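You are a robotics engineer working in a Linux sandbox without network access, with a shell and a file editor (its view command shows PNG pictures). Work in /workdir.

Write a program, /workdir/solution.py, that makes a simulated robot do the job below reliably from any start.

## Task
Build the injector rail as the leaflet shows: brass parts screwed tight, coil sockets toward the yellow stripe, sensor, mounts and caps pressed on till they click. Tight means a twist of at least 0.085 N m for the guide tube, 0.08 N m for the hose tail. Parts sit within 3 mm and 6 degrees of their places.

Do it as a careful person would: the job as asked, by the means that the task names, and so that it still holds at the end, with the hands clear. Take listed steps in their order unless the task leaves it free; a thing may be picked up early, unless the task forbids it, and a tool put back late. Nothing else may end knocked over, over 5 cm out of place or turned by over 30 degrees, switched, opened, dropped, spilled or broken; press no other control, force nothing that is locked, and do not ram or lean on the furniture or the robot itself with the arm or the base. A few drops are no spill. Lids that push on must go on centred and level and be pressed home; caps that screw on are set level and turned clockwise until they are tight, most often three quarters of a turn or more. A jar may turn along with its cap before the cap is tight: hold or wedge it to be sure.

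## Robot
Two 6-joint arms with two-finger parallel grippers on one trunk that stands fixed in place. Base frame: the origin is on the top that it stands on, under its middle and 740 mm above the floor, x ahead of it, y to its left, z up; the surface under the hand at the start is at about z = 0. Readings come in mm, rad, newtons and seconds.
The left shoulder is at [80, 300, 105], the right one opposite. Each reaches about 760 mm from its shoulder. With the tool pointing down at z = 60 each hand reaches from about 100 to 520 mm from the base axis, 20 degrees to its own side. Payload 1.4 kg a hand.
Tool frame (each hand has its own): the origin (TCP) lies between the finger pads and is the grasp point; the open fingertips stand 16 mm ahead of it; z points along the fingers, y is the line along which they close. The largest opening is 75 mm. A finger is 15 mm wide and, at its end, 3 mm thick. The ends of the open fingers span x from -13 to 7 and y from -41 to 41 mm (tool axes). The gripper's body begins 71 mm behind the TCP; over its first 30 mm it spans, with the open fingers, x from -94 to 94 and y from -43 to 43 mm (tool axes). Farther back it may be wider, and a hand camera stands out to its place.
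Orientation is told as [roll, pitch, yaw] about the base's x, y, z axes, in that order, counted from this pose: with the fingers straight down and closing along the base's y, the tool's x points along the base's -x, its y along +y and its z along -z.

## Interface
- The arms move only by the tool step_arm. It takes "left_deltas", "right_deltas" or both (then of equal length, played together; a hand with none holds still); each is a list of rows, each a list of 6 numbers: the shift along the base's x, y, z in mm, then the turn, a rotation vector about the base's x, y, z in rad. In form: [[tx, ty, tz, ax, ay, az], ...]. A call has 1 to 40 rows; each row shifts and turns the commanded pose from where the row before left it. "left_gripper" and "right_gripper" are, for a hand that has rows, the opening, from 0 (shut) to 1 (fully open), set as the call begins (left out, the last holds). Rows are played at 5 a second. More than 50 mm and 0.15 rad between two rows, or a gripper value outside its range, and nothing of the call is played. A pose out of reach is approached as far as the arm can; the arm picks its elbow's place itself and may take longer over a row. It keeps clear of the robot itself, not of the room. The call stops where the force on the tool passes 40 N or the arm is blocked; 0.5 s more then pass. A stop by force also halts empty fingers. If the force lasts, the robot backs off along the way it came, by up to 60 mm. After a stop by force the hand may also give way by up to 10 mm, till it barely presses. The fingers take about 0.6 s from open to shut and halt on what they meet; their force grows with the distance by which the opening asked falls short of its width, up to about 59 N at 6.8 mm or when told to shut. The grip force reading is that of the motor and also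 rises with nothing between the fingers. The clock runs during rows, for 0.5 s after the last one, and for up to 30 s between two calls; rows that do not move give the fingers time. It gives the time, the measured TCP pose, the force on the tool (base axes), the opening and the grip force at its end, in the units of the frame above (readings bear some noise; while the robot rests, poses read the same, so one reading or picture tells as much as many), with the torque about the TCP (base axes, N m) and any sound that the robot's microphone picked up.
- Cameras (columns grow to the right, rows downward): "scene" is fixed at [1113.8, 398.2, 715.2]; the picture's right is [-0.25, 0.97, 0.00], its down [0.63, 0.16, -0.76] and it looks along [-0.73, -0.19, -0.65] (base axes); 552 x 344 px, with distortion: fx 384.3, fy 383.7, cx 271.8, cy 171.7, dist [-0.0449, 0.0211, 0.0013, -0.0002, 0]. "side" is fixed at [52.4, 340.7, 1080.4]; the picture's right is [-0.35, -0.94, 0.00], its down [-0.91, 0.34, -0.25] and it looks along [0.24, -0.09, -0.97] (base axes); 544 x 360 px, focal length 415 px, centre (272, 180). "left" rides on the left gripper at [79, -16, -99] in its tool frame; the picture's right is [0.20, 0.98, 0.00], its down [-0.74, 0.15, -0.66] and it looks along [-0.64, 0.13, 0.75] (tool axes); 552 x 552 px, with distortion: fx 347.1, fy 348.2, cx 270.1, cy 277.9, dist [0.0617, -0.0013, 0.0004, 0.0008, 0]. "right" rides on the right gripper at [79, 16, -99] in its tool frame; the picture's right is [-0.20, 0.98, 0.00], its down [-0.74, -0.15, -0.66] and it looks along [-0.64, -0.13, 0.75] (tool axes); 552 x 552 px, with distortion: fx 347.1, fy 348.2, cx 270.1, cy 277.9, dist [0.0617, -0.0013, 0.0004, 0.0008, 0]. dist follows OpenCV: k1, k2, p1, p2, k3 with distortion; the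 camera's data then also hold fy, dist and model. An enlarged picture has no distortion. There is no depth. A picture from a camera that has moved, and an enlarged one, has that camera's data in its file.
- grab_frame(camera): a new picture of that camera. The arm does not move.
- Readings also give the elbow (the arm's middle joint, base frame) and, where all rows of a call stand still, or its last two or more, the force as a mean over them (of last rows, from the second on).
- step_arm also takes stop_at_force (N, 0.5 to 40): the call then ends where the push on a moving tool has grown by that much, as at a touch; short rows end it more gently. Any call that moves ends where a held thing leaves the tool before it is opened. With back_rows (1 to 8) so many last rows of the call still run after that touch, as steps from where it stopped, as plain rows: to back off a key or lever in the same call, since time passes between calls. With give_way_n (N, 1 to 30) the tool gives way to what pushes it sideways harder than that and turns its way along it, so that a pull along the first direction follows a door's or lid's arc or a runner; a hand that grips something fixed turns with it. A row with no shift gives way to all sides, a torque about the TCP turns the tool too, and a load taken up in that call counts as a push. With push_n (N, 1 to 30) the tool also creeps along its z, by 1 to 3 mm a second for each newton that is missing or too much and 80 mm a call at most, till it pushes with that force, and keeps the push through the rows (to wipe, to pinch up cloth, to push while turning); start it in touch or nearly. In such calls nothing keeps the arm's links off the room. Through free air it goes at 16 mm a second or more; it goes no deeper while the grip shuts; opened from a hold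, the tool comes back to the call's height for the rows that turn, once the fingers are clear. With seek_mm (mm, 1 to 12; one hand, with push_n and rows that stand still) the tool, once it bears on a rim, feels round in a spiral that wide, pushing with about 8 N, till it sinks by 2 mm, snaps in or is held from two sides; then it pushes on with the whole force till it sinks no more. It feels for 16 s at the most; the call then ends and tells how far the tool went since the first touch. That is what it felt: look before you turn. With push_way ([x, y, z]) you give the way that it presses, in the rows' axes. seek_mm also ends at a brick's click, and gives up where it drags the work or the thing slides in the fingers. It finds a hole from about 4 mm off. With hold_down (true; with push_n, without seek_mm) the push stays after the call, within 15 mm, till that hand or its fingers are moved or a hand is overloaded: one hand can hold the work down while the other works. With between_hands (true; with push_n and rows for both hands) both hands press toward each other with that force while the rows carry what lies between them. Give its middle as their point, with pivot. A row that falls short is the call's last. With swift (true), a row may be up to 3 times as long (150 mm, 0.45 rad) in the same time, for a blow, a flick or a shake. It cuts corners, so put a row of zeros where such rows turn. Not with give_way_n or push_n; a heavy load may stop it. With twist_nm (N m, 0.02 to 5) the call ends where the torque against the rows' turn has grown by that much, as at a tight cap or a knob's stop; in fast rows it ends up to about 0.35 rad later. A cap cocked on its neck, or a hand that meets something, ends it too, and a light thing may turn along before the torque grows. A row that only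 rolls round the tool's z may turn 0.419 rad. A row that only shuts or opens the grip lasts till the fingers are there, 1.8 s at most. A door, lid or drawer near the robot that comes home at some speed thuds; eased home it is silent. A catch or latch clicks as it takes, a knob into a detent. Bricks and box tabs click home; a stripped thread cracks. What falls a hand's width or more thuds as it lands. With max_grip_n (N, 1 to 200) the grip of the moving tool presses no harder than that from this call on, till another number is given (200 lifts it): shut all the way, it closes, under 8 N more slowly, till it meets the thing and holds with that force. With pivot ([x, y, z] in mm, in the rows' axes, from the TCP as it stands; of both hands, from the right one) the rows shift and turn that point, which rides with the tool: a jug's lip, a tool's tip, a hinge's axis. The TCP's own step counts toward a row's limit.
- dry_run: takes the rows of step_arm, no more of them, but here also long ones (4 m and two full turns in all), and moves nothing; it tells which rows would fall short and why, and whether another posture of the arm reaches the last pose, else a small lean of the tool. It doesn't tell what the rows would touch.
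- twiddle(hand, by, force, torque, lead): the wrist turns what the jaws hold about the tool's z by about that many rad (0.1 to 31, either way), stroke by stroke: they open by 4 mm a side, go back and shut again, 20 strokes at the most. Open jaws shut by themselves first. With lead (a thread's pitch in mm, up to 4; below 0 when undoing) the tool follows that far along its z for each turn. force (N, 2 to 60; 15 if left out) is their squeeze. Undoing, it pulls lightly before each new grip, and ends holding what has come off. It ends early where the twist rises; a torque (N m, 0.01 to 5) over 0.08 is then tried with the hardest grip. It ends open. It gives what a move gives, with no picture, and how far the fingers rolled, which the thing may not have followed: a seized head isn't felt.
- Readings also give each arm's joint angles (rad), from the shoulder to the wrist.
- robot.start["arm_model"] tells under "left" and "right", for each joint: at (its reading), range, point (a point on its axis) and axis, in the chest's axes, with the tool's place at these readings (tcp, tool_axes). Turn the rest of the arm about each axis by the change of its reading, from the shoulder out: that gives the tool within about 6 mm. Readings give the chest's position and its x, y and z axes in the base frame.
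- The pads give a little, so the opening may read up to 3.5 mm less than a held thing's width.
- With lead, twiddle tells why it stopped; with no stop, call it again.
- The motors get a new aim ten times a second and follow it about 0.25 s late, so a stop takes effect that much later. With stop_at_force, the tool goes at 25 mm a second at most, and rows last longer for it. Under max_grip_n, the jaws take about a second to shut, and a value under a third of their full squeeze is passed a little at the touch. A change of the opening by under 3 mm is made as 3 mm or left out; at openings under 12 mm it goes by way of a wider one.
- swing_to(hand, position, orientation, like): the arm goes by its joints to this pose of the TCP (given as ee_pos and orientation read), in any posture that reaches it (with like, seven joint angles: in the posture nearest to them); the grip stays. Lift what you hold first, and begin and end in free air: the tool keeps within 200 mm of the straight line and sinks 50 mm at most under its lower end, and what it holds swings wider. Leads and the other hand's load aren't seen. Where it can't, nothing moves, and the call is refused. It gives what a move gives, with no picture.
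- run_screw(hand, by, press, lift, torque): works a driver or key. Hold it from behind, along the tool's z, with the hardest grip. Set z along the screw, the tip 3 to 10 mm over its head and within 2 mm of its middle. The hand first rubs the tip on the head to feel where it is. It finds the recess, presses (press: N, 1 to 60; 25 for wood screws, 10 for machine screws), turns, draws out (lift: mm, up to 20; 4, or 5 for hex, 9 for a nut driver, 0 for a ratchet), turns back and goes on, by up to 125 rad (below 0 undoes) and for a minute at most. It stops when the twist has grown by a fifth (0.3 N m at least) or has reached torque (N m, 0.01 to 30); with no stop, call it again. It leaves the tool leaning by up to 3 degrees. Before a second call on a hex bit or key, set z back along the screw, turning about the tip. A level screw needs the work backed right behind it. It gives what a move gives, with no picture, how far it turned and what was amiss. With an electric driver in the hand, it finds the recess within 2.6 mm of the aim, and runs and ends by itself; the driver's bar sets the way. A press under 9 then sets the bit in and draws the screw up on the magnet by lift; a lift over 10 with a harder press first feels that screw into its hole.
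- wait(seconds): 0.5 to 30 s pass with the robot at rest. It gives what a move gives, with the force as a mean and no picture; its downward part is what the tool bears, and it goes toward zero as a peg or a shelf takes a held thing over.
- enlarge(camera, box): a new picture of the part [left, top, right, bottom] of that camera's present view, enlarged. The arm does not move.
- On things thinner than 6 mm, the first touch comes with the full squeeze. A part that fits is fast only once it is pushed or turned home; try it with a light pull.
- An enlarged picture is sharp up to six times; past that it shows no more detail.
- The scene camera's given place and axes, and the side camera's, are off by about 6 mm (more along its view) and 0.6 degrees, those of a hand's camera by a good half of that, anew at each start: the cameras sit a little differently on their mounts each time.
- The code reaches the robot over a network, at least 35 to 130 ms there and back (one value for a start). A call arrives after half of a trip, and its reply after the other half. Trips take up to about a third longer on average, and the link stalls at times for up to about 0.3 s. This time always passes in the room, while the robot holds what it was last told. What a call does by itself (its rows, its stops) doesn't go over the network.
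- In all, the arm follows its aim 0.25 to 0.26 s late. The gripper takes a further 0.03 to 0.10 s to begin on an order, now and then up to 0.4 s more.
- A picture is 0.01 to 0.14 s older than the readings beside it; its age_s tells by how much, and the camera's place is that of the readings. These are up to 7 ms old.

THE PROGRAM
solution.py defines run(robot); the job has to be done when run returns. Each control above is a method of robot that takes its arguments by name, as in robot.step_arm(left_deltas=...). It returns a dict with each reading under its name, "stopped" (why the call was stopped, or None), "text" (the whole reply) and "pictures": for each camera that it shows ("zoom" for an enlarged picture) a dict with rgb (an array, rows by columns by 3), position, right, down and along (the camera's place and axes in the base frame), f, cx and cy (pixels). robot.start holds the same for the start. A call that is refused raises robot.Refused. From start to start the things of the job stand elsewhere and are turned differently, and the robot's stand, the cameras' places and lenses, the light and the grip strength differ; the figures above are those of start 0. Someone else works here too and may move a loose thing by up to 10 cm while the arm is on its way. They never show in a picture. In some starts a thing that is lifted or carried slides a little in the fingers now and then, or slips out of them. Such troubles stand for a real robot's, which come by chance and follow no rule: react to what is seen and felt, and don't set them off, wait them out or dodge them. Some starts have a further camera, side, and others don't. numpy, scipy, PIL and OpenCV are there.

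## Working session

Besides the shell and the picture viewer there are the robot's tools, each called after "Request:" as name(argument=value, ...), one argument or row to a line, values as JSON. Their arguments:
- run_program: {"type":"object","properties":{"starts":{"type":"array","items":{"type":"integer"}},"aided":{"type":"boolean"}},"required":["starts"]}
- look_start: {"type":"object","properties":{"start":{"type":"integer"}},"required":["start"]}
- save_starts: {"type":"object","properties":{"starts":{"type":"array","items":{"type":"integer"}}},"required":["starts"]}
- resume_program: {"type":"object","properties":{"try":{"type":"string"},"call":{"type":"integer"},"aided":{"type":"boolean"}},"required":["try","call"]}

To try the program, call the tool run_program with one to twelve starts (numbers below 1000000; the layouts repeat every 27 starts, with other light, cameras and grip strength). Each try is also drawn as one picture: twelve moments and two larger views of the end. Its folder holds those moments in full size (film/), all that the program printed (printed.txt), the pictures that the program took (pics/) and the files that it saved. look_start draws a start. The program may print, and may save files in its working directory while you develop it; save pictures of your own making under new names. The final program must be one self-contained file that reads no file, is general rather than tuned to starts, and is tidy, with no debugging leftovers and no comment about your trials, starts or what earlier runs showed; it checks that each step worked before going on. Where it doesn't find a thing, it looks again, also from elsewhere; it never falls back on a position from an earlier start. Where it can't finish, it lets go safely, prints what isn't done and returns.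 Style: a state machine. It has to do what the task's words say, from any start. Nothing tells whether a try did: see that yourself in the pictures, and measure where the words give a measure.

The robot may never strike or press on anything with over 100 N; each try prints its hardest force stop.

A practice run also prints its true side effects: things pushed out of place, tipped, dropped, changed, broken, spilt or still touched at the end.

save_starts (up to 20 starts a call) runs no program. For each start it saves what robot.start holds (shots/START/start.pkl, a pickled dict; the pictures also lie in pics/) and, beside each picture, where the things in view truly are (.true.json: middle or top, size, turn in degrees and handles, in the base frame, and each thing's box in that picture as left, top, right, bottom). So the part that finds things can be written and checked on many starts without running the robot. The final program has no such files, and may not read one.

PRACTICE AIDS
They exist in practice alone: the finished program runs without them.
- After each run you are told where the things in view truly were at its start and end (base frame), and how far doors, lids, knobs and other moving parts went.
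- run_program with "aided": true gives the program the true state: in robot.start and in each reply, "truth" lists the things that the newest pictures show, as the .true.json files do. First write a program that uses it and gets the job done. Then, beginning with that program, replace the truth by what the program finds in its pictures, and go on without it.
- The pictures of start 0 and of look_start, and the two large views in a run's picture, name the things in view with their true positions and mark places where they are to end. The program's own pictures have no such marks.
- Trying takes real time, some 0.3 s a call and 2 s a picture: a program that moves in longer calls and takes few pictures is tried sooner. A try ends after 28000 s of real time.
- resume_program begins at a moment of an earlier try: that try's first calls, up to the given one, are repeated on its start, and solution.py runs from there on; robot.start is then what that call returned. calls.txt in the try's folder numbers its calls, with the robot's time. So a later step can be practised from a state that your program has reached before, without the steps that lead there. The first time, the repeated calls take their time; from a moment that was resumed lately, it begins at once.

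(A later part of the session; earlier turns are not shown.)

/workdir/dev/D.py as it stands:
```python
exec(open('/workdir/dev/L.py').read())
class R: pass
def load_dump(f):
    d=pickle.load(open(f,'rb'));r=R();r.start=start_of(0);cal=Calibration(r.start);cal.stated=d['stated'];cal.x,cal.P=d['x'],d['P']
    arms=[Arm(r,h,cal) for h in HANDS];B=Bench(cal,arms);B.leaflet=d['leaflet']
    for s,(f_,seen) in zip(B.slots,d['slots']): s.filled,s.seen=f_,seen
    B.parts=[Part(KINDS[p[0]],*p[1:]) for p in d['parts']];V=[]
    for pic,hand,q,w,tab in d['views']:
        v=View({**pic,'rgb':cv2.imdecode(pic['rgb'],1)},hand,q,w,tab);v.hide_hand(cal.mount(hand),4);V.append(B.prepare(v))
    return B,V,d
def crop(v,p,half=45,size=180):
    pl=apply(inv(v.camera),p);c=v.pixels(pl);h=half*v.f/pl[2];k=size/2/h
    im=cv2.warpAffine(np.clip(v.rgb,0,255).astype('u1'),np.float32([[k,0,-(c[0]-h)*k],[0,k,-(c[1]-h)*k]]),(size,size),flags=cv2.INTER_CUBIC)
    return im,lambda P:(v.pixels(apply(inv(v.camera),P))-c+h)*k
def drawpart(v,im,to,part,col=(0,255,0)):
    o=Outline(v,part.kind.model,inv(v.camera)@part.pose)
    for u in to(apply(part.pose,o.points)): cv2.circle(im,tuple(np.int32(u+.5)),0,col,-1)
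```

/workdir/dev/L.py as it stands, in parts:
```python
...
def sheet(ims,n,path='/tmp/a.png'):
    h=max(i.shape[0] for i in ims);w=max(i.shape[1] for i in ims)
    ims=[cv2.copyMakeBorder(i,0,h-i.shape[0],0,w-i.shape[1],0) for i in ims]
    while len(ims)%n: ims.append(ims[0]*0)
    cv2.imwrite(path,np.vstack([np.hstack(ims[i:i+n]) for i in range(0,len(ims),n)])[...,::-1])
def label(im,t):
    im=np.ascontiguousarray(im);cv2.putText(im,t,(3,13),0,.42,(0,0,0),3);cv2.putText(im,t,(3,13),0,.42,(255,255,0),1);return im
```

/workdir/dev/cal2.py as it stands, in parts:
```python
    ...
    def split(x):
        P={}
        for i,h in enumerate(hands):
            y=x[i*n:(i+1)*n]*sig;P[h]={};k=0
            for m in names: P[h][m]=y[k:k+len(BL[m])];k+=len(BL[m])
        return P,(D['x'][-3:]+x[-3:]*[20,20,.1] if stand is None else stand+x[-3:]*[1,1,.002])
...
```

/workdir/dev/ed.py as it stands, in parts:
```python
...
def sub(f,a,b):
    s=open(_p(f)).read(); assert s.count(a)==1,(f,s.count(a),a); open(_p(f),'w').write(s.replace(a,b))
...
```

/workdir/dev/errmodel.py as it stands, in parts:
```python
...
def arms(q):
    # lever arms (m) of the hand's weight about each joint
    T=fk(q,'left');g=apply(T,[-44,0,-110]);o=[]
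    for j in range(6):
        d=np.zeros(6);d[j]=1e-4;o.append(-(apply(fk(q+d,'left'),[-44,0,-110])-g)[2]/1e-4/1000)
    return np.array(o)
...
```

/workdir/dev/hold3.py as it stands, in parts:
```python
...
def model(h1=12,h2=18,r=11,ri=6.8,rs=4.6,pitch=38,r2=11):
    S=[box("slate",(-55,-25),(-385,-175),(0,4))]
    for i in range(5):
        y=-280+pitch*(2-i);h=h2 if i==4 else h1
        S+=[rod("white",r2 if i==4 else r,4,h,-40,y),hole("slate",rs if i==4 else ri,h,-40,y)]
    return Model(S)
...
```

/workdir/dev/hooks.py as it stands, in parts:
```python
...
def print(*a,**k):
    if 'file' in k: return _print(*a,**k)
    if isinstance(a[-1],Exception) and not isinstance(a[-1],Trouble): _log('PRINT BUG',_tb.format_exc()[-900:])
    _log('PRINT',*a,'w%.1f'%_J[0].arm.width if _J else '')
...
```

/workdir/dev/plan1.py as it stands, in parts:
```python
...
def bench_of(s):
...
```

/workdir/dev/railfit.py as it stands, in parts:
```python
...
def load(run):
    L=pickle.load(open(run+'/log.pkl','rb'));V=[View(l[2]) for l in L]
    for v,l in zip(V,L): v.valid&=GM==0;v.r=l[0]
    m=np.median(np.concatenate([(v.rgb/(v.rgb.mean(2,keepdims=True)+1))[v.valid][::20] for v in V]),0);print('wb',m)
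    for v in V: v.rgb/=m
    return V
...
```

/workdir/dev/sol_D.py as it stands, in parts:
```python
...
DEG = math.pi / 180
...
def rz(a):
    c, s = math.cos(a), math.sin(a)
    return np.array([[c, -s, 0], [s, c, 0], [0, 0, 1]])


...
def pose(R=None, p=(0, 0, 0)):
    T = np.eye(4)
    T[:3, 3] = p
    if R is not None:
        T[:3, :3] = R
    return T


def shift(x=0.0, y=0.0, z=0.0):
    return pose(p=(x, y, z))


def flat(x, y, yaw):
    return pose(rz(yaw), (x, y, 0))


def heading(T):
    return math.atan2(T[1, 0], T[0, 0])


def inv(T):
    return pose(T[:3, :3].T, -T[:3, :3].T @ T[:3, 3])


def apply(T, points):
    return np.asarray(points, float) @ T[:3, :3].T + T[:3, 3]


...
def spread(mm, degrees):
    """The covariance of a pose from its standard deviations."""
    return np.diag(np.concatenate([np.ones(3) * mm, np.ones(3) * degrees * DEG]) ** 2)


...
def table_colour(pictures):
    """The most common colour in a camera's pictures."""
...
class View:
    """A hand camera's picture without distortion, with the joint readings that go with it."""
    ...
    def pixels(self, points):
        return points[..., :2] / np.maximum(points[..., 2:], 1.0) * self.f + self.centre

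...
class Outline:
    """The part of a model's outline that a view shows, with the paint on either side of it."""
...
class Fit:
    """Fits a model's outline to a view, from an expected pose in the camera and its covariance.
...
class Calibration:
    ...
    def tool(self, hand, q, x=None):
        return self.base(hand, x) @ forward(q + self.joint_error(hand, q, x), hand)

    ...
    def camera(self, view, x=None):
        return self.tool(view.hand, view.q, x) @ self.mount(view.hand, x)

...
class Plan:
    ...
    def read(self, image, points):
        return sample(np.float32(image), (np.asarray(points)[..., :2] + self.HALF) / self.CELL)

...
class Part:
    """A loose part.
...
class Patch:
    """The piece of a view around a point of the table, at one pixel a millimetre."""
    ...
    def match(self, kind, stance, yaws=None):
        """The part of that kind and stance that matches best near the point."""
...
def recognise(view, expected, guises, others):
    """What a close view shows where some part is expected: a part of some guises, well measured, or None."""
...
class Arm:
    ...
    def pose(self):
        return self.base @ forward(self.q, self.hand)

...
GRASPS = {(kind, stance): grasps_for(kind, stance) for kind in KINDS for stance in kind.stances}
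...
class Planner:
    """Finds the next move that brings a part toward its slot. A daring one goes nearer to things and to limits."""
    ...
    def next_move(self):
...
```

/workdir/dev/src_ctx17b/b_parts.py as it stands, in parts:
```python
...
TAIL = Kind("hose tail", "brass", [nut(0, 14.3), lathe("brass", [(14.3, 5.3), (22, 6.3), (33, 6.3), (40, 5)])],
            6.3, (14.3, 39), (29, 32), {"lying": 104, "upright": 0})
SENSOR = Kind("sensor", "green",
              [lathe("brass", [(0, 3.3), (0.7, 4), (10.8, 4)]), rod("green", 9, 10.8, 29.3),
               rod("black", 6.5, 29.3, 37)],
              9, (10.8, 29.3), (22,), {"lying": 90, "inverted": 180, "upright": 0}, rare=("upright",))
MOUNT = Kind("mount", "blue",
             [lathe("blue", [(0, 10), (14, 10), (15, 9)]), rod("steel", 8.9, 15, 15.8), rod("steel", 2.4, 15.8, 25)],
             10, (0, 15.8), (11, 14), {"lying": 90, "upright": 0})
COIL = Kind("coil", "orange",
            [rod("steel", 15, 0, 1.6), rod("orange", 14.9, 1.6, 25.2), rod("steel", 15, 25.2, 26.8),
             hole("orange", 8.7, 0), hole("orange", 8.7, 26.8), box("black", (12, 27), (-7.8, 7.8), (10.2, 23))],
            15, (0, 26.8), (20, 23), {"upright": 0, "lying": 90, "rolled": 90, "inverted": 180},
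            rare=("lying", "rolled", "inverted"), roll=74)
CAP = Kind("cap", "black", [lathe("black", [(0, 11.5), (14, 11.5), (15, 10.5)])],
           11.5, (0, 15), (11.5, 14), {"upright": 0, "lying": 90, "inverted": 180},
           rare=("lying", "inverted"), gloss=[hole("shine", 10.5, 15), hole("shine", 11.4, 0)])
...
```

View /tmp/a.png

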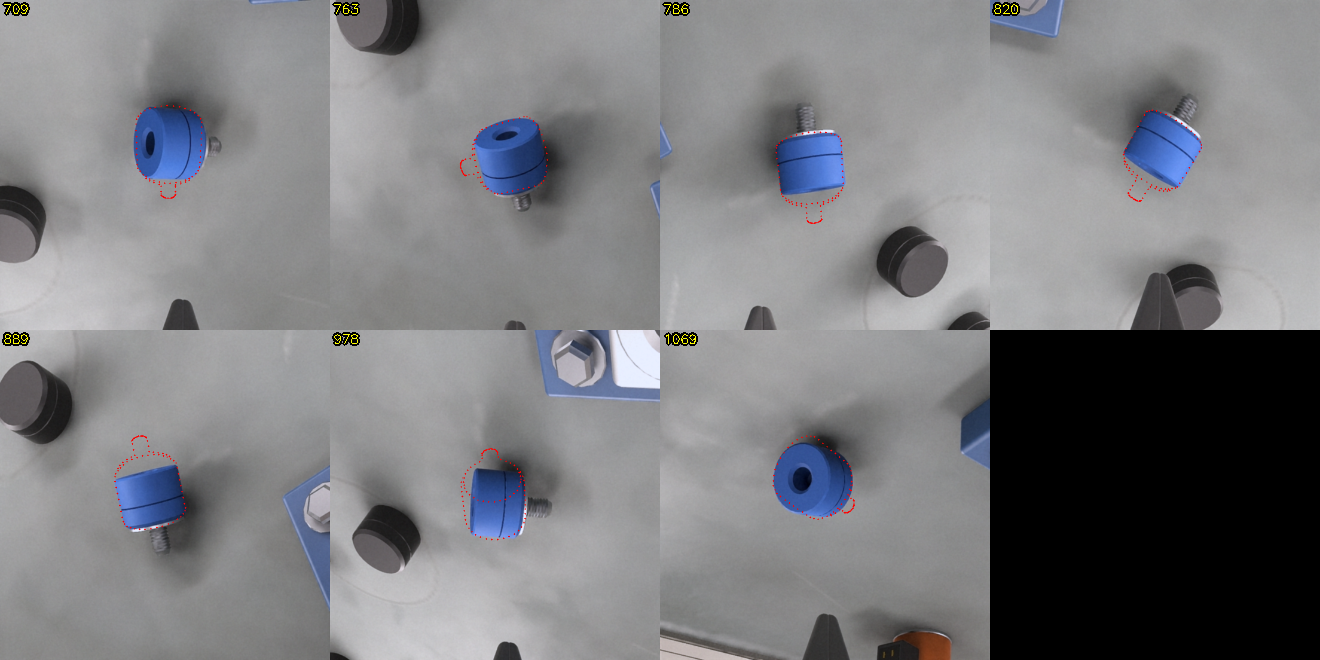

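```bash
cd /workdir && cat src/h_plan.py; grep -n "LYING\|\.rare\|\"lying\"" src/*.py | cut -c1-170
```

```text
# ------------------------------------------------------------------ planning

TIP = np.array([0, 0, 16.0])
TIP_CORNERS = TIP + [(x, y, 0) for x in (-4.8, 4.8) for y in (-1, 1)]
TIP_CLEARANCE, PAD, FAR_OUT = 2.5, 8.0, 715.0
RAKE_TILTS = (-20, 0, 20, 40, 50, 55, 59, 62, 65, 68, 71)
PICK_HOVER, RAKE_HOVER, SEAT_HOVER, LET_GO = 38.0, 32.0, 6.0, 7.0


def between_fingers(kind, held, margin=0.0):
    """Where the closing fingers meet a part: the least and the greatest y."""
    x, y, z = apply(held, kind.skin).T
    met = y[(z < 16 + margin) & (x < 4.8 + margin) & (x > 0.9 * z - 19.2 - 1.35 * margin)]
    return np.array([met.min(), met.max()]) if len(met) else np.zeros(2)


def across_socket(kind, held):
    return kind is COIL and abs(held[1, 0]) > 0.95


def on_nut(kind, held):
    return kind.paint == "brass" and np.ptp(between_fingers(kind, held, -4.0)) > 22.5


def grip_width(kind, held):
    """The opening with which a part is held."""
    return 42.0 if across_socket(kind, held) else 25.5 if on_nut(kind, held) else 2 * kind.radius


def centred(kind, held):
    """A part's pose in the tool's frame after the closing fingers have centred and squared it."""
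    axis = held[:3, 2]
    point = apply(held, (0, 0, -(held[:3, 3] - [0, 0, PAD]) @ axis))
    hinge = np.cross(axis, axis * [1, 0, 1])
    square = turn(hinge / (norm(hinge) + 1e-9) * math.asin(abs(axis[1])))
    held = pose(square, point * [1, 0, 1]) @ shift(*-point) @ held
    return held @ pose(rz(math.atan(held[1, 1] / held[1, 0]))) @ shift(-6) if across_socket(kind, held) else held


def misfit(kind, held):
    """By how much the fingers may close on something else than the section that they should take."""
    spans = np.array([np.ptp(between_fingers(kind, held, margin)) for margin in (-1.0, 1.0)])
    return 0.0 if on_nut(kind, held) else np.abs(spans - grip_width(kind, held)).max()


def clearance(T, width):
    """The height of the hand's lowest point."""
    balls = tool_balls("left", width)
    return (balls[:, :3] @ T[2, :3] + T[2, 3] - balls[:, 3]).min()


def stretched(arm, T, height):
    """A pose with the tips at some height, or where that is out of reach, a flatter one that gets as near as it can."""
    tip = apply(T, TIP)
    out = (tip - arm.shoulder) * [1, 1, 0] / norm((tip - arm.shoulder)[:2])
    for short, tilt in itertools.product(range(45), range(9)):
        R = turn(np.cross(out, UP) * tilt * DEG) @ T[:3, :3]
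        flatter = pose(R, tip - out * short - R @ TIP)
        if arm.solve(flatter, 0.02) is not None and clearance(flatter, 0) > tip[2] - height - 1:
            return flatter
    raise Trouble("a pose is out of reach")


class Grasp:
    """A way to take a part. tool: the tool's pose in the part's place; held: the part's pose in the tool's frame."""

    def __init__(self, kind, rest, tool, width, cost):
        self.tool, self.width, self.cost = tool, width, cost
        self.held = centred(kind, inv(tool) @ rest)


def plain_grasp(kind, stance, cost, R, height, skew=0.0):
    """The pads on the part's axis, or as near to it as the table lets them."""
    rest = kind.stances[stance]
    aside = 6 * across_socket(kind, inv(pose(R)) @ rest)
    T = pose(R, apply(rest, (aside, 0, height))) @ shift(z=-PAD)
    width = 2 * (kind.radius + aside) / math.cos(skew) + 16 * abs(math.tan(skew))
    lift = max(0.0, TIP_CLEARANCE - apply(T, TIP_CORNERS * [1, width / 2 + 7, 1])[:, 2].min()) / -R[2, 2]
    grasp = Grasp(kind, rest, T @ shift(z=-lift), width, cost)
    return grasp if lift < 11 and misfit(kind, grasp.held) < 1 and not on_nut(kind, grasp.held) else None


def grasps_for(kind, stance):
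    """The usual ways to take a part in some stance, the best first. A positive tilt brings the camera down."""
    grasps = []
    if stance in LYING:
        for spin, tilt, lean, skew, k in itertools.product(
                (0, 180), (48, 44, 38, 30, 20, 10, 0, -15, -30), (0, 10, -10, 20, -20),
                (0, 12, -12, 22, -22, 32, -32), range(len(kind.grips))):
            spread_of_pads = (kind.radius * abs(math.sin(skew * DEG)) + 4.8) / math.cos(skew * DEG)
            low, high = kind.body[0] + spread_of_pads, kind.body[1] - spread_of_pads
            if low < high and not (k and (lean or skew)):
                R = rx(lean * DEG) @ rz((spin + skew) * DEG) @ ry(-tilt * DEG) @ DOWN
                cost = abs(tilt) / 15 + abs(lean) / 3 + (skew / 7) ** 2 + k / 2
                height = kind.grips[k] if kind.length > 30 or abs(tilt) > 35 else kind.grips[k] - 4
                height = max((low + high) / 2, min(height, high - 3)) if skew else height
                options = (plain_grasp(kind, stance, cost + more / 2, R, height + more, skew * DEG)
                           for more in (0, 2, 4, 6) if not more or height + more < high + 2)
                grasps.append(next(filter(None, options), None))
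    else:
        heights = kind.grips if stance == "upright" else [kind.length - h for h in kind.grips]
        for spin, tilt, k in itertools.product(range(0, 360, 15), (0, 10, 20, 30, 38, 45, 50, 55, -15, -30, -38),
                                               range(len(heights))):
            awkward = 3 * (kind is COIL and abs(math.sin(spin * DEG)) > 0.4)
            R = rz(spin * DEG) @ ry(-tilt * DEG) @ DOWN
            grasps.append(plain_grasp(kind, stance, abs(tilt) / 5 + k + awkward, R, heights[k]))
    return sorted(filter(None, grasps), key=lambda grasp: grasp.cost)


GRASPS = {(kind, stance): grasps_for(kind, stance) for kind in KINDS for stance in kind.stances}


class Move:
    """Taking a part with one arm and putting it down again. into: the slot, or else result: the part afterwards."""

    def __init__(self, arm, grasp, opening, cost, held):
        self.arm, self.grasp, self.opening, self.cost, self.held = arm, grasp, opening, cost, held
        self.tilt = math.atan2(-held[0, 2], -held[2, 2])
        self.goal = self.into = self.result = None

    @property
    def target(self):
        """The pose in which the part is left."""
        return self.goal @ self.held

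    def ending(self, cost, goal, into=None, result=None):
        move = Move(self.arm, self.grasp, self.opening, self.cost + cost, self.held)
        move.goal, move.into, move.result = goal, into, result
        return move


def release_width(kind, move):
    """The opening with which a part is left on the table."""
    return min(move.opening, grip_width(kind, move.held) + 18)


def cheapest(options):
    return min(options, key=lambda option: option[0], default=None)


class Planner:
    """Finds the next move that brings a part toward its slot. A daring one goes nearer to things and to limits."""

    def __init__(self, bench, arms, part, slot, daring, ignored=()):
        self.bench, self.arms, self.part, self.slot, self.kind = bench, arms, part, slot, part.kind
        self.margin, self.daring, self.memory = 2.0 if daring else 4.0, daring, {}
        self.blocks = {arm: bench.blocks(arm, [part, *ignored]) for arm in arms}
        self.to_base = {arm: inv(arm.base) for arm in arms}

    def once(self, work, *arguments, key=None):
        """What some work gives; it is done only the first time."""
        key = (work, key or arguments)
        if key not in self.memory:
            self.memory[key] = work(*arguments)
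        return self.memory[key]

    def space(self, arm, width):
        return Space(arm, self.blocks[arm], width)

    def postures(self, arm, T, rise):
        """The postures at a pose and some way above it; None where the arm has none."""
        postures = []
        for z in (0, rise):
            postures.append(inverse(self.to_base[arm] @ shift(z=z) @ T, arm.hand))
            if joint_room(postures[-1]) < 0.02 or arm.room_at(postures[-1]) < (0.035 if self.daring else 0.06):
                return None
        return postures

    def price(self, arm, T, width, rise, floor=0.0):
        """What it costs to come down to a pose from some way above it; None where that can't be done."""
        postures, space = self.postures(arm, T, rise), self.once(self.space, arm, width)
        room = space.room(postures[0], floor) if postures else -1
        if room < self.margin or space.room(postures[1]) < self.margin or self.bench.is_barred(T):
            return None
        failures = sum(likeness(T, other) for other in self.bench.failed_poses)
        strain = max(0.0, 0.25 - min(map(arm.room_at, postures)), STRAIGHT_ELBOW + 0.1 - postures[1][2])
        return max(0.0, 10 - room) / 2 + 10 * strain + 8 * failures

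    def picks(self, part):
        """The ways to take a part, the cheapest for each way of holding it."""
        found = {}
        for arm, grasp in itertools.product(self.arms, GRASPS[self.kind, part.stance]):
            key = self.hold(arm, grasp.held, 0.4)
            for extra, cost in ((18, 0), (11, 1.5)):
                if grasp.cost < min(found[key].cost if key in found else 99, 15 + 99 * (part is self.part)):
                    opening = min(round(grasp.width + extra), FULL_WIDTH)
                    price = self.price(arm, part.place @ grasp.tool, opening, PICK_HOVER, part.place[2, 3])
                    if price is not None:
                        if key not in found or grasp.cost + price + cost < found[key].cost:
                            found[key] = Move(arm, grasp, opening, grasp.cost + price + cost, grasp.held)
                        break
        return sorted(found.values(), key=lambda move: move.cost)

    def hold(self, arm, held, fineness=1.0):
        """A key that is the same for grasps that hold the part alike."""
        numbers = [*held[:3, 3], *50 * held[:3, 2], *10 * held[:3, 0] * (self.kind is COIL)]
        return (arm, *np.round(np.array(numbers) * fineness))

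    def seating(self, pick):
        """The best (cost, tool pose) that puts a held part home, or None."""
        options, rise = [], self.slot.entry + 2 * SEAT_HOVER - self.slot.pose[2, 3] + 10
        handy = self.kind is self.slot.kind and (-68 if self.kind is SENSOR else -8) < pick.tilt / DEG < 36
        for spin in range(0, 1 if self.kind is COIL else 360, 10) if handy else ():
            T = self.slot.pose @ pose(rz(spin * DEG)) @ inv(pick.held)
            price = self.price(pick.arm, T, grip_width(self.kind, pick.held) + LET_GO, rise)
            if price is not None:
                options.append((price + abs(pick.arm.solve(T, 0)[5]) / 2, T))
        return cheapest(options)

    def endings(self, pick, stance):
        """Tool poses, in the frame of the new place, that leave the part in some stance; with their costs."""
        held, options = pick.held, []
        rolls = (0, 16, -16, 45, -45, 75, -75) if self.kind is COIL else (0, 180, 12, -12, 168, -168)
        for lean, roll in itertools.product((0, 4, -4, 8, -8, 12, -12), rolls if stance in LYING else [0]):
            spin = roll * DEG + (0 if self.kind is COIL else math.atan2(held[1, 0], held[1, 1]))
            T = pose(ry(lean * DEG)) @ self.kind.stances[stance] @ pose(rz(spin))
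            T = self.kind.resting(T) @ inv(held)
            if T[2, 2] < 0 and clearance(T, grip_width(self.kind, held) + LET_GO) > TIP_CLEARANCE - 1.5:
                options.append((abs(lean) / 2 + 2 * bool(roll % 180), T))
        return sorted(options, key=lambda option: option[0])[:3]

    def putting(self, pick, result):
        """The best (cost, tool pose) that leaves a held part as result; a round one may stand turned any way."""
        options, width = [], release_width(self.kind, pick)
        for cost, T in self.once(self.endings, pick, result.stance, key=(self.hold(pick.arm, pick.held), result.stance)):
            for spin in [0] if directed(self.kind, result.stance) else range(0, 360, 20):
                if not options or cost + 0.5 < cheapest(options)[0]:
                    goal = result.place @ pose(rz(spin * DEG)) @ T
                    price = self.price(pick.arm, goal, width, PICK_HOVER)
                    options += [] if price is None else [(cost + price, goal)]
        return cheapest(options)

    def finish(self, pick, result=None):
        """The move that starts with a pick and ends in the slot, or else as result; None if there is none."""
        key = self.hold(pick.arm, pick.held)
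        if result is None:
            option = self.once(self.seating, pick, key=key)
            return option and pick.ending(*option, into=self.slot)
        option = self.once(self.putting, pick, result, key=(key, result))
        return option and pick.ending(*option, result=result)

    def best_move(self, part, result=None):
        best = None
        for pick in self.once(self.picks, part)[:40]:
            if best and pick.cost >= best.cost:
                break
            move = self.finish(pick, result)
            best = move if move and (best is None or move.cost < best.cost) else best
        return best

    def stopovers(self):
        """Places and stances in which the part might be put down on its way."""
        target = self.slot.pose[:3, 3]
        groups = [[min(self.arms, key=lambda arm: norm(arm.shoulder - target))]] + [self.arms] * (len(self.arms) > 1)
        states = []
        for group in groups:
            spots = self.bench.free_spots(group, (2 * target + self.part.centre) / 3, [self.part])
            for stance, spot in itertools.product(self.kind.stances, spots):
                if self.part.stance in (stance, *self.kind.rare) or stance not in ("inverted", *self.kind.rare):
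                    out = math.atan2(*(spot - group[0].shoulder[:2])[::-1])
                    turns = (90, -90, 135, -135, 180, 0) if directed(self.kind, stance) else (0,)
                    states += [Part(self.kind, stance, flat(*spot, out + a * DEG)) for a in turns]
        return states

    def search(self, part, depth):
        """The first move of the best way that it finds with so many stopovers; its cost is that of the whole way."""
        if depth == 0:
            return self.best_move(part)
        moves, last_stance = [], "lying" if self.kind is SENSOR else "upright"
        for result in self.once(self.stopovers):
            if result is not part and (depth > 1 or result.stance == last_stance):
                move = self.best_move(part, result)
                then = move and self.once(self.search, result, depth - 1)
                if then:
                    move.cost += then.cost + 6
                    moves.append(move)
                    if len(moves) > 2 or part is not self.part:
                        break
        return min(moves, key=lambda move: move.cost, default=None)

    def next_move(self):
        best = None
        for depth in range(4):
            move = self.search(self.part, depth)
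            if move and (best is None or move.cost < best.cost):
                best = move
            if best and best.cost < 10 * (depth + 1) + self.once(self.picks, self.part)[0].cost:
                break
        return best

    def rakes(self, course, leans):
        """Poses, with their costs, from which the closed fingers can draw the part along the table in some direction."""
        part, back = self.part, -rz(course)[:, 0]
        points = apply(part.pose, part.kind.skin) - part.place[:3, 3]
        points = points[np.abs(points @ rz(course)[:, 1]) < 8]
        top, edge, front = points[:, 2].max(), (points @ back).max(), (points @ back).min()
        on_top = [] if part.kind is PLUNGER else [(10, top * UP), (13, back * (front + 5) + top * UP)]
        for tilt, lean, yaw, spin in itertools.product(RAKE_TILTS, leans, (0, 5, -5, 10), (90, -90)):
            R = rz(course + yaw * DEG) @ ry(tilt * DEG) @ rx(lean * DEG) @ rz(spin * DEG) @ DOWN
            cost, slope = abs(tilt - 20) / 20 + abs(lean) / 10 + abs(yaw) / 5, math.tan(max(tilt, 0) * DEG)
            behind = [(more, back * (edge + 6 + depth * slope) + (top - depth) * UP)
                      for more, depth in ((0, top - 3), (2, 8), (5, 3), (9, 0.5))]
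            for more, tip in behind + on_top:
                yield cost + more, pose(R, part.place[:3, 3] + tip - R @ TIP)

    def rakes_of(self, arm):
        """An arm's rakes as (cost, pose, course, lack). Near the end of its reach it has to draw straight in.

        lack: by how much the pose falls short of the part. Only a look from there tells whether the arm is too short.
        """
        x, y, _ = arm.shoulder - self.part.centre
        home = math.atan2(y, x)
        if math.hypot(x, y) < FAR_OUT + 40 * (self.kind is not PLUNGER):
            return [(*rake, course, np.zeros(3)) for course in np.arange(0, 360, 20) * DEG
                    for rake in self.rakes(course, (0, 20, -20, 38, -38))]
        rakes = [(2 * cost + 10 * abs(course - home), T, course) for course in home + np.arange(-14, 15, 7) * DEG
                 for cost, T in self.rakes(course, (0, 12, -12)) if clearance(T, 0) > self.part.place[2, 3] + 2]
        for lack in np.outer(np.arange(0, max(arm.leeway, 1), 3), -rz(home)[:, 0]):
            within = [(cost, shift(*-lack) @ T, course, lack) for cost, T, course in rakes
                      if self.postures(arm, shift(*-lack) @ T, RAKE_HOVER)]
            if len(within) > 50:
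                return within
        return []

    def strokes(self, course):
        """The shifts in some direction for which the part has a free path."""
        path = np.outer(np.arange(0, 121, 10), rz(course)[:, 0])
        room = distances(self.blocks[self.arms[0]], self.part.centre + path)
        free = np.minimum.accumulate(room) >= min(room[0], self.kind.radius + 5 + 12 * (self.part.stance in LYING))
        return path[4::2][free[4::2]]

    def gain(self, way):
        """What it would cost to take the part after a shift."""
        moved = Part(self.kind, self.part.stance, shift(*way) @ self.part.place)
        remote = min(abs(norm(moved.centre - arm.shoulder) - 350) for arm in self.arms) / 10
        return remote + min([pick.cost for pick in self.picks(moved)], default=30)

    def nudge(self):
        """A way to draw the part to where it can be taken: (arm, the tool's first pose, its shift, lack); or None."""
        floor, found = self.part.place[2, 3], []
        options = [(*rake, arm) for arm in self.arms for rake in self.rakes_of(arm)]
        for cost, T, course, lack, arm in sorted(options, key=lambda option: option[0]):
            prices, strokes = [], self.once(self.strokes, course)
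            for way in [-lack, *(strokes[:1] if self.kind is PLUNGER and T[2, 2] > -0.5 else strokes)]:
                prices.append(self.price(arm, shift(*way + lack) @ T, 0, RAKE_HOVER, floor))
                if prices[-1] is None:
                    break
                if len(prices) > 1:
                    total = cost + max(prices) + norm(lack) + norm(way) / 15 + self.once(self.gain, way, key=tuple(way))
                    found.append((total, arm, T, way, lack))
            if len(found) > 1500:
                break
        return cheapest(found)[1:] if found else None

    def hindrance(self):
        """The loose part that has to go before the part can be drawn nearer; or None."""
        others = sorted((other for other in self.bench.sighted() if other is not self.part),
                        key=lambda other: norm(other.centre - self.part.centre))
        for count, other in enumerate(others[:4], 1):
            if Planner(self.bench, self.arms, self.part, self.slot, True, others[:count]).nudge():
                return other
        return None

    def move_aside(self):
        """A move that leaves the part as it is on a free spot; or None."""
        results = (result for result in self.stopovers() if result.stance == self.part.stance)
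        return next(filter(None, (self.best_move(self.part, result) for result in results)), None)

    def still_suits(self, move, place):
        """Whether a move's grasp can be made with the part a little off its place."""
        self.margin, self.daring = 1.5, True
        return self.price(move.arm, place @ move.grasp.tool, move.opening, PICK_HOVER, place[2, 3]) is not None

    def amend(self, move, held):
        """The rest of a move, planned anew for the part as it really sits in the fingers."""
        pick = Move(move.arm, move.grasp, move.opening, 0.0, held)
        self.memory = {(self.picks, (self.part,)): [pick]}
        return self.finish(pick, move.result) or self.next_move()


src/b_parts.py:7:LYING = ("lying", "rolled")
src/b_parts.py:21:        self.radius, self.body, self.grips, self.rare = radius, body, grips, rare
src/b_parts.py:25:            T = pose(ry(tilt * DEG) @ rz({"lying": roll, "rolled": -roll}.get(stance, 0) * DEG))
src/b_parts.py:35:               6, (0, 25.8), (19, 22), {"upright": 0, "lying": 90, "inverted": 180})
src/b_parts.py:39:            8.5, (11.8, 39.5), (30, 33), {"lying": 97.3, "upright": 0})
src/b_parts.py:41:            6.3, (14.3, 39), (29, 32), {"lying": 104, "upright": 0})
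src/b_parts.py:45:              9, (10.8, 29.3), (22,), {"lying": 90, "inverted": 180, "upright": 0}, rare=("upright",))
src/b_parts.py:48:             10, (0, 15.8), (11, 14), {"lying": 90, "upright": 0})
src/b_parts.py:52:            15, (0, 26.8), (20, 23), {"upright": 0, "lying": 90, "rolled": 90, "inverted": 180},
src/b_parts.py:53:            rare=("lying", "rolled", "inverted"), roll=74)
src/b_parts.py:55:           11.5, (0, 15), (11.5, 14), {"upright": 0, "lying": 90, "inverted": 180},
src/b_parts.py:56:           rare=("lying", "inverted"), gloss=[hole("shine", 10.5, 15), hole("shine", 11.4, 0)])
src/d_find.py:89:    return stance in LYING or kind is COIL
src/d_find.py:217:            yaws = heading(first.place) + np.array([-8, 0, 8] if stance in LYING else [0]) * DEG
src/d_find.py:306:    if expected.stance in LYING:
src/d_find.py:313:            stances = [stance for kind, stance in guises if kind is found.kind and stance not in LYING]
src/g_bench.py:86:                if kind.paint == paint and (stance not in kind.rare or kind in self.fallen)
src/h_plan.py:86:    if stance in LYING:
src/h_plan.py:214:        for lean, roll in itertools.product((0, 4, -4, 8, -8, 12, -12), rolls if stance in LYING else [0]):
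src/h_plan.py:259:                if self.part.stance in (stance, *self.kind.rare) or stance not in ("inverted", *self.kind.rare):
src/h_plan.py:269:        moves, last_stance = [], "lying" if self.kind is SENSOR else "upright"
src/h_plan.py:329:        free = np.minimum.accumulate(room) >= min(room[0], self.kind.radius + 5 + 12 * (self.part.stance in LYING))
```

```bash
cd /workdir && cat dev/mock2.py; cat dev/c355.py; ls dev/mock*
```

```text
"""Kinematic smoke test of the job logic: perfect arms, vision replaced by the map."""
import sys;_args=sys.argv[1:];sys.argv=sys.argv[:1]
exec(open('/workdir/dev/plan1.py').read().split("if __name__")[0])
import traceback
class Mock:
    class Refused(Exception): pass
    def __init__(s,start): s.start=start;s.T={h:read_pose(start,h) for h in HANDS};s.w={h:75. for h in HANDS};s.t=0;s.n=0;s.job=None
    def reading(s,text='',stopped=None):
        r={'text':text,'stopped':stopped,'t':s.t}
        for h in HANDS:
            M=s.T[h][:3,:3]@DOWN
            r.update({h+'_ee_pos':s.T[h][:3,3].copy(),h+'_orientation':[math.atan2(M[2,1],M[2,2]),-math.asin(M[2,0]),math.atan2(M[1,0],M[0,0])],h+'_gripper_width':s.w[h],h+'_contact_force':np.zeros(3),h+'_gripper_force':20})
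        return r
    def dry_run(s,**k): return {'text':''}
    def step_arm(s,**k):
        s.n+=1;j=s.job;text=''
        for h in HANDS:
            rows=k.get(h+'_deltas')
            if rows is None: continue
            assert 1<=len(rows)<=40
            if h+'_gripper' in k:
                s.w[h]=75*k[h+'_gripper']
                if s.w[h]==0 and j.slot and s.state in('pick','screw','turn_coil'): s.w[h]=(grip_width(j.part.kind,j.held) if s.state=='pick' else 2*j.slot.kind.radius)-1
            for r in rows:
                assert norm(r[:3])<=50 and norm(r[3:])<=.15
                s.T[h]=pose(turn(r[3:])@s.T[h][:3,:3],s.T[h][:3,3]+r[:3]);s.t+=.2
                if joint_room(inverse(s.T[h],h))<-.02: print('   beyond limits',s.state,inverse(s.T[h],h))
            if 'push_n' in k and s.state=='insert': s.T[h][:3,3]+=np.array(k['push_way'])*(j.foot()[2]-j.slot.rest)
            if 'push_n' in k and s.state=='press': text='heard: snap'
        s.t+=.6
        return s.reading(text)
_det=Space.detour
def _d(self,a,b,*x):
    r=_det(self,a,b,*x);print('   detour',self.hand,a,b,r and len(r),'%.0f %.0f'%(self.room(a),self.room(b)));return r
Space.detour=_d
def mock(s,verbose=False):
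    rng=np.random.default_rng(s);keys=sorted(pickle.load(open('/workdir/dev/benches.pkl','rb')));key=s if s<1000 else keys[rng.integers(len(keys))]
    B,_=bench_of(key);r=Mock(start_of(0));j=r.job=Job(r)
    j.calibration.x,j.calibration.P=B.calibration.x,B.calibration.P;j.bench.leaflet=B.leaflet
    need={k:sum(x.kind is k for x in B.slots) for k in KINDS}
    true=[p for k in KINDS for p in sorted([p for p in B.parts if p.kind is k],key=lambda p:-p.score)[:need[k]]];j.bench.parts=list(true)
    if s>=1000:
        j.bench.parts=[]
        for slot in B.slots:
            k=slot.kind
            while True:
                st='upright' if k in(PLUNGER,COIL,CAP) and rng.random()>.08 else 'lying'
                p=Part(k,st,flat(rng.uniform(-250,280),rng.uniform(-100,440) if k in(TUBE,COIL) else rng.uniform(-440,60),rng.uniform(-3.14,3.14)))
                pts=apply(p.pose,k.skin)
                if (distances(j.bench.blocks(j.arms[0]),pts).min()>7 and j.bench.within_reach(p.centre) and apply(inv(B.leaflet),p.centre)[0]<-35+99*(abs(apply(inv(B.leaflet),p.centre)[1])>250)
                    and min(norm((p.centre-a.shoulder)[:2]) for a in j.arms)<680 and apply(inv(j.calibration.stand()),p.centre)[0]>60): break
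            j.bench.parts.append(p)
    for a in j.arms: a.table=np.ones(3)*128
    globals()['displacement']=lambda v,p:np.zeros(3);j.eyes.zoom=lambda *a,**k:None
    E=j.eyes;E.look=lambda arm,o=():(None,None);E.loose_part=lambda arm,p:(p if p.score!=0.42 else j.bench.forget(p));E.held_part=lambda arm,k,h,v=None:h
    E.seated_part=lambda arm,slot:slot.pose@pose(rz(.1*(slot.kind is COIL and slot.effort<4)))
    forgot=[];f0=j.bench.forget
    def forget(p): f0(p);forgot[:]=[p]
    j.bench.forget=forget
    j.bench.update=lambda v:None;j.bench.prepare=lambda v:v
    def survey(arm):
        j.eyes.travel(arm,survey_posture(arm.hand,0.),0);return []
    E.survey=survey
    def calibrate(arm): arm.calibrated=True;return []
    E.calibrate=calibrate
    def start():
        for arm in j.arms: arm.follow([arm.q,np.array([arm.q[0],-0.1,1.45,1.45,0,0])],0)
        j.arms[1].follow([j.arms[1].q,park_posture('right')]);j.arms[1].parked=True;j.arms[0].calibrated=j.arms[0].awake=True;return j.choose_slot
    state=start;t0=time.time();hist=[];told=[];j.reviewed=True
    while state:
        r.state=state.__name__;hist.append(r.state)
        if verbose: print(r.state,j.slot and j.slot.kind.name)
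        try: state=state()
        except Trouble as e:
            t=(r.state,j.slot and j.slot.kind.name,'Trouble:',str(e),j.part and (j.part.stance,str(j.part.centre.round()),'r%d'%min(norm((j.part.centre-a.shoulder)[:2]) for a in j.arms)));state=j.put_back
            if t not in told: print('  ',s,*t);told.append(t)
        if state==j.search:
            print('  ',s,'SEARCH',j.slot.kind.name,[(p.stance,p.centre.round(),p.setbacks) for p in j.bench.parts if p.kind is j.slot.kind]);j.slot.effort=99;j.slot.done=j.slot.filled=True;j.slot.lost=True;state=j.choose_slot
    print(s,'L%d'%(key%27),'rakes %d'%hist.count('draw_nearer'),''.join('.#'[x.done and not hasattr(x,'lost')] for x in j.bench.slots),'robot %ds calls %d picks %d cpu %ds'%(r.t,r.n,hist.count('pick'),time.time()-t0),'right' if j.arms[1].calibrated else '',flush=True)
_fy=Job.free_yaws
def _f(self,z,w,*a):
    r=_fy(self,z,w,*a);lean=math.acos(-self.slant[2,2])/DEG
    if lean>1: print("   lean",self.slot.kind.name,self.slot.pose[1,3],self.arm.hand,round(lean),len(r),"sweep %.1f"%widest_sweep(list(r))[1])
    return r
Job.free_yaws=_f
_nu=Planner.nudge
def _n(self):
    t=time.time();r=_nu(self);p=self.part;B=self.bench
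    print('   nudge',p.kind.name,p.stance,p.centre.round(),'r',[round(norm((p.centre-a.shoulder)[:2])) for a in self.arms],'leaf',apply(inv(B.leaflet),p.centre)[:2].round(),'base',apply(inv(B.calibration.stand()),p.centre)[:2].round(),'gap %d'%distances(B.blocks(self.arms[0],[p]),apply(p.pose,p.kind.skin)).min(),r and (r[0].hand,r[2].round()),'%ds'%(time.time()-t),flush=True);return r
Planner.nudge=_n
Space.detour=_det
for s in _args: mock(int(s))
exec(open('/workdir/dev/D.py').read())
for a in sys.argv[1:]:
    r,t=a.split(':');f=sorted(glob.glob('/workdir/runs/%s_start%s/d_%04d_loose.pkl'%(*r.split('_'),int(t))))[0]
    B,V,d=load_dump(f)
    k,st,pl=d['extra'];p=Part(KINDS[k],st,pl);p=recognise(V[0],p,[(p.kind,st)],[]);B.enter(p)
    for i in range(3):
        P=Planner(B,B.arms,p,[s for s in B.slots if s.kind is p.kind][-1],True);t0=time.time();n=P.nudge()
        print(a,P.kind.name,p.centre.round(),n and ('r %.0f'%norm((p.centre-n[0].shoulder)[:2]),n[0].hand,apply(n[1],TIP)-p.place[:3,3],n[1][:3,2]*10,n[2].round(),round(norm(n[3]))),'%ds'%(time.time()-t0))
        if n: break
        o=P.hindrance();print('  hindrance',o and (o.kind.name,o.centre.round(),o.score))
        if o: B.shadows.append(o)
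dev/mock.py
dev/mock2.py
```

```bash
cd /workdir && python - <<'E'
exec(open('dev/ed.py').read())
sub('b_parts.py','LYING = ("lying", "rolled")','LYING = ("lying", "rolled", "tipped")')
sub('b_parts.py','''10, (0, 15.8), (11, 14), {"lying": 90, "upright": 0})''','''10, (0, 15.8), (11, 14), {"lying": 90, "upright": 0, "tipped": 125}, rare=("tipped",))''')
E
cat > dev/c181b.py <<'E'
exec(open('/workdir/dev/L.py').read())
R='/workdir/runs/051_start181/pics/'
def pic(n):
    f=glob.glob(R+'%03d_*.json'%n)[0];j=json.load(open(f));j['rgb']=cv2.imread(f[:-5]+'.png')[...,::-1];return j
tab=table_colour([pic(n) for n in (14,16,18,21,23,34)]);ims=[]
for n in (709,763,786,820,889,978,1069):
    p=pic(n);v=View(p,'left',None,0,tab);C=np.eye(4);C[:3,:3]=np.array([p['right'],p['down'],p['along']]).T;C[:3,3]=p['position']
    U,_,Vt=np.linalg.svd(C[:3,:3]);C[:3,:3]=U@Vt
    v.camera=shift(-367,-358)@C;g=[(MOUNT,s) for s in MOUNT.stances]
    e=Patch(v,np.array([88,-171,0.]),25).match(MOUNT,'tipped')
    fr=max((Fit(v,MOUNT.model,inv(v.camera)@e.place@pose(rz(a*DEG))@MOUNT.stances['tipped'],spread(9,9),3*v.f/210) for a in (-15,0,15)),key=lambda f:f.support);T=v.camera@fr.pose
    low=apply(T,MOUNT.model.points)[:,2].min();f0=recognise(v,Patch(v,np.array([88,-171,0.]),25).match(MOUNT,'lying'),g,[])
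    v.camera=shift(z=-low)@v.camera
    e=Patch(v,np.array([88,-171,0.]),25).match(MOUNT,'lying');f=recognise(v,e,g,[])
    print(n,'free sup %.2f tilt %.1f low %.1f'%(fr.support,math.acos(T[2,2])/DEG,low),f0 and (f0.stance,round(f0.score,2)),f and (f.stance,round(f.score,2),round(heading(f.place)/DEG),f.centre))
    im=np.clip(v.rgb,0,255).astype('u1').copy();T=inv(v.camera)@(f or e).pose
    for u in v.pixels(apply(T,Outline(v,MOUNT.model,T).points)): cv2.circle(im,tuple(np.int32(u)),1,(255,0,0),-1)
    ims.append(label(cv2.resize(im[100:400,120:420],(300,300)),str(n)))
sheet(ims,4)
print({s:len(GRASPS[MOUNT,s]) for s in MOUNT.stances},Part(MOUNT,'tipped',np.eye(4)).centre)
for g in GRASPS[MOUNT,'tipped'][:14]: print('%.1f'%g.cost,g.tool[:3,2],g.held[:3,3],g.held[:3,2],apply(g.held,(0,0,7.5)))
E
python dev/c181b.py
```

```text
709 free sup 0.76 tilt 116.3 low -0.6 ('tipped', np.float64(0.52)) ('tipped', np.float64(0.52), 61, array([  88.97, -173.08,    8.39]))
763 free sup 0.77 tilt 115.6 low -2.0 None None
786 free sup 0.78 tilt 115.8 low 2.3 None None
820 free sup 0.77 tilt 116.0 low 1.4 None ('tipped', np.float64(0.5), 61, array([  89.04, -173.43,    9.73]))
889 free sup 0.81 tilt 115.9 low 0.3 ('tipped', np.float64(0.51)) ('tipped', np.float64(0.51), 58, array([  84.05, -175.42,    9.96]))
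978 free sup 0.82 tilt 115.5 low -0.4 None None
1069 free sup 0.73 tilt 125.2 low 0.1 ('tipped', np.float64(0.72)) ('tipped', np.float64(0.72), -10, array([  90.83, -178.94,    9.4 ]))
{'lying': 280, 'upright': 528, 'tipped': 286} [0.   0.   9.18]
0.0 [ 0.  0. -1.] [5.73 0.   3.98] [-0.82  0.    0.57] [-0.41  0.    8.29]
0.0 [ 0.  0. -1.] [-5.73  0.    3.98] [ 0.82 -0.    0.57] [ 0.41 -0.    8.29]
0.5 [ 0.  0. -1.] [8.19 0.   2.26] [-0.82  0.    0.57] [2.05 0.   6.57]
0.5 [ 0.  0. -1.] [-8.19  0.    2.26] [ 0.82 -0.    0.57] [-2.05  0.    6.57]
0.7 [ 0.17  0.   -0.98] [4.95 0.   3.05] [-0.71  0.    0.71] [-0.35  0.    8.35]
0.7 [-0.17  0.   -0.98] [-6.34  0.    5.04] [ 0.91 -0.    0.42] [ 0.45 -0.    8.21]
1.0 [-0.26  0.   -0.97] [6.58 0.   5.61] [-0.94  0.    0.34] [-0.47  0.    8.17]
1.0 [ 0.26 -0.   -0.97] [-4.5   0.    2.64] [ 0.64 -0.    0.77] [ 0.32 -0.    8.38]
1.2 [ 0.17  0.   -0.98] [7.07 0.   1.53] [-0.71  0.    0.71] [1.77 0.   6.84]
1.2 [-0.17  0.   -0.98] [-9.06  0.    4.38] [ 0.91 -0.    0.42] [-2.27  0.    7.55]
1.3 [ 0.34  0.   -0.94] [4.02 0.   2.27] [-0.57  0.    0.82] [-0.29  0.    8.41]
1.3 [-0.34  0.   -0.94] [-6.76  0.    6.19] [ 0.97 -0.    0.26] [ 0.48 -0.    8.13]
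1.5 [-0.26  0.   -0.97] [9.4  0.   5.46] [-0.94  0.    0.34] [2.35 0.   8.03]
1.5 [ 0.26 -0.   -0.97] [-6.43  0.    1.22] [ 0.64 -0.    0.77] [-1.61  0.    6.97]
```

View /tmp/a.png

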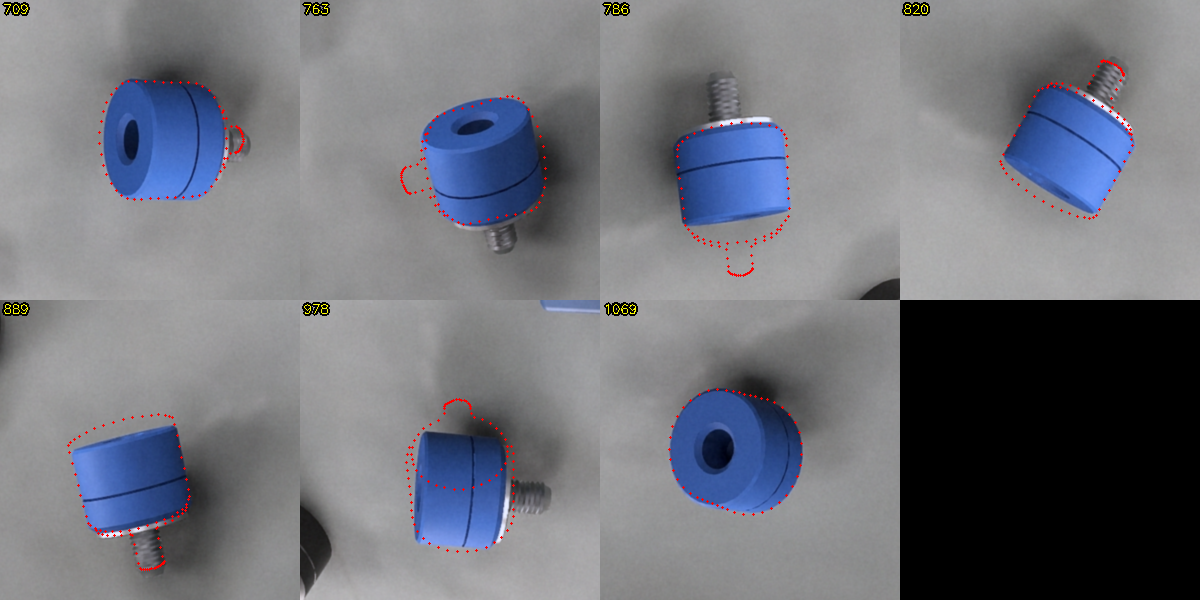

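```bash
cd /workdir && sed -i 's/"tipped": 125}/"tipped": 115.5}/' src/b_parts.py && cat > dev/c181c.py <<'E'
import sys;_args=sys.argv[1:];sys.argv=sys.argv[:1]
exec(open('/workdir/dev/plan1.py').read().split("if __name__")[0])
B,_=bench_of(19);slot=B.slots[9]
for s in B.slots[:9]: s.filled=True
B.parts=[p for p in B.parts if p.kind in (COIL,CAP,TAIL,SENSOR) and p.score>.6];rest=list(B.parts)
for x,y,a in eval(_args[0]):
    p=Part(MOUNT,'tipped',flat(x,y,a*DEG));B.parts=rest+[p];t0=time.time();out=[]
    for i in range(5):
        m=Planner(B,B.arms[:1],p,slot,False).next_move()
        if not m: out.append(None);break
        out.append((round(m.cost),round(m.tilt/DEG),'slot' if m.into else m.result.stance))
        if m.into: break
        p=m.result;B.parts=rest+[p]
    print(x,y,a,out,'%ds'%(time.time()-t0),flush=True)
E
(timeout 150 python dev/c181c.py "[(88,-173,60),(88,-173,-30),(-110,100,180),(-110,100,0),(90,200,90)]" > /tmp/r1.txt 2>&1 & python dev/c181b.py | head -8; wait); cat /tmp/r1.txt
```

```text
709 free sup 0.78 tilt 116.0 low -0.6 ('tipped', np.float64(0.79)) ('tipped', np.float64(0.79), 63, array([  88.61, -172.6 ,    9.86]))
763 free sup 0.77 tilt 115.6 low -2.1 ('tipped', np.float64(0.78)) ('tipped', np.float64(0.78), 64, array([  87.77, -174.21,    9.79]))
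786 free sup 0.78 tilt 115.7 low 2.2 ('tipped', np.float64(0.76)) ('tipped', np.float64(0.75), 64, array([  90.7 , -172.19,    9.79]))
820 free sup 0.78 tilt 116.1 low 1.4 ('tipped', np.float64(0.77)) ('tipped', np.float64(0.74), 64, array([  89.37, -172.55,    9.88]))
889 free sup 0.81 tilt 115.9 low 0.2 ('tipped', np.float64(0.79)) ('tipped', np.float64(0.79), 64, array([  84.43, -174.38,    9.74]))
978 free sup 0.80 tilt 115.4 low -0.4 ('tipped', np.float64(0.79)) ('tipped', np.float64(0.79), 64, array([  87.79, -172.69,    9.69]))
1069 free sup 0.99 tilt 117.3 low 1.6 ('tipped', np.float64(0.98)) ('tipped', np.float64(0.98), 63, array([  87.98, -173.95,    9.21]))
{'lying': 280, 'upright': 528, 'tipped': 288} [0.   0.   9.67]
88 -173 60 [(24, -105, 'lying'), (16, -42, 'upright'), (2, 0, 'slot')] 1s
88 -173 -30 [(24, 125, 'lying'), (17, 60, 'upright'), (2, 0, 'slot')] 1s
-110 100 180 [(24, -95, 'lying'), (16, -42, 'upright'), (2, 0, 'slot')] 1s
-110 100 0 [(25, 115, 'lying'), (17, 60, 'upright'), (2, 0, 'slot')] 1s
90 200 90 [(25, 125, 'lying'), (17, 60, 'upright'), (2, 0, 'slot')] 1s
```

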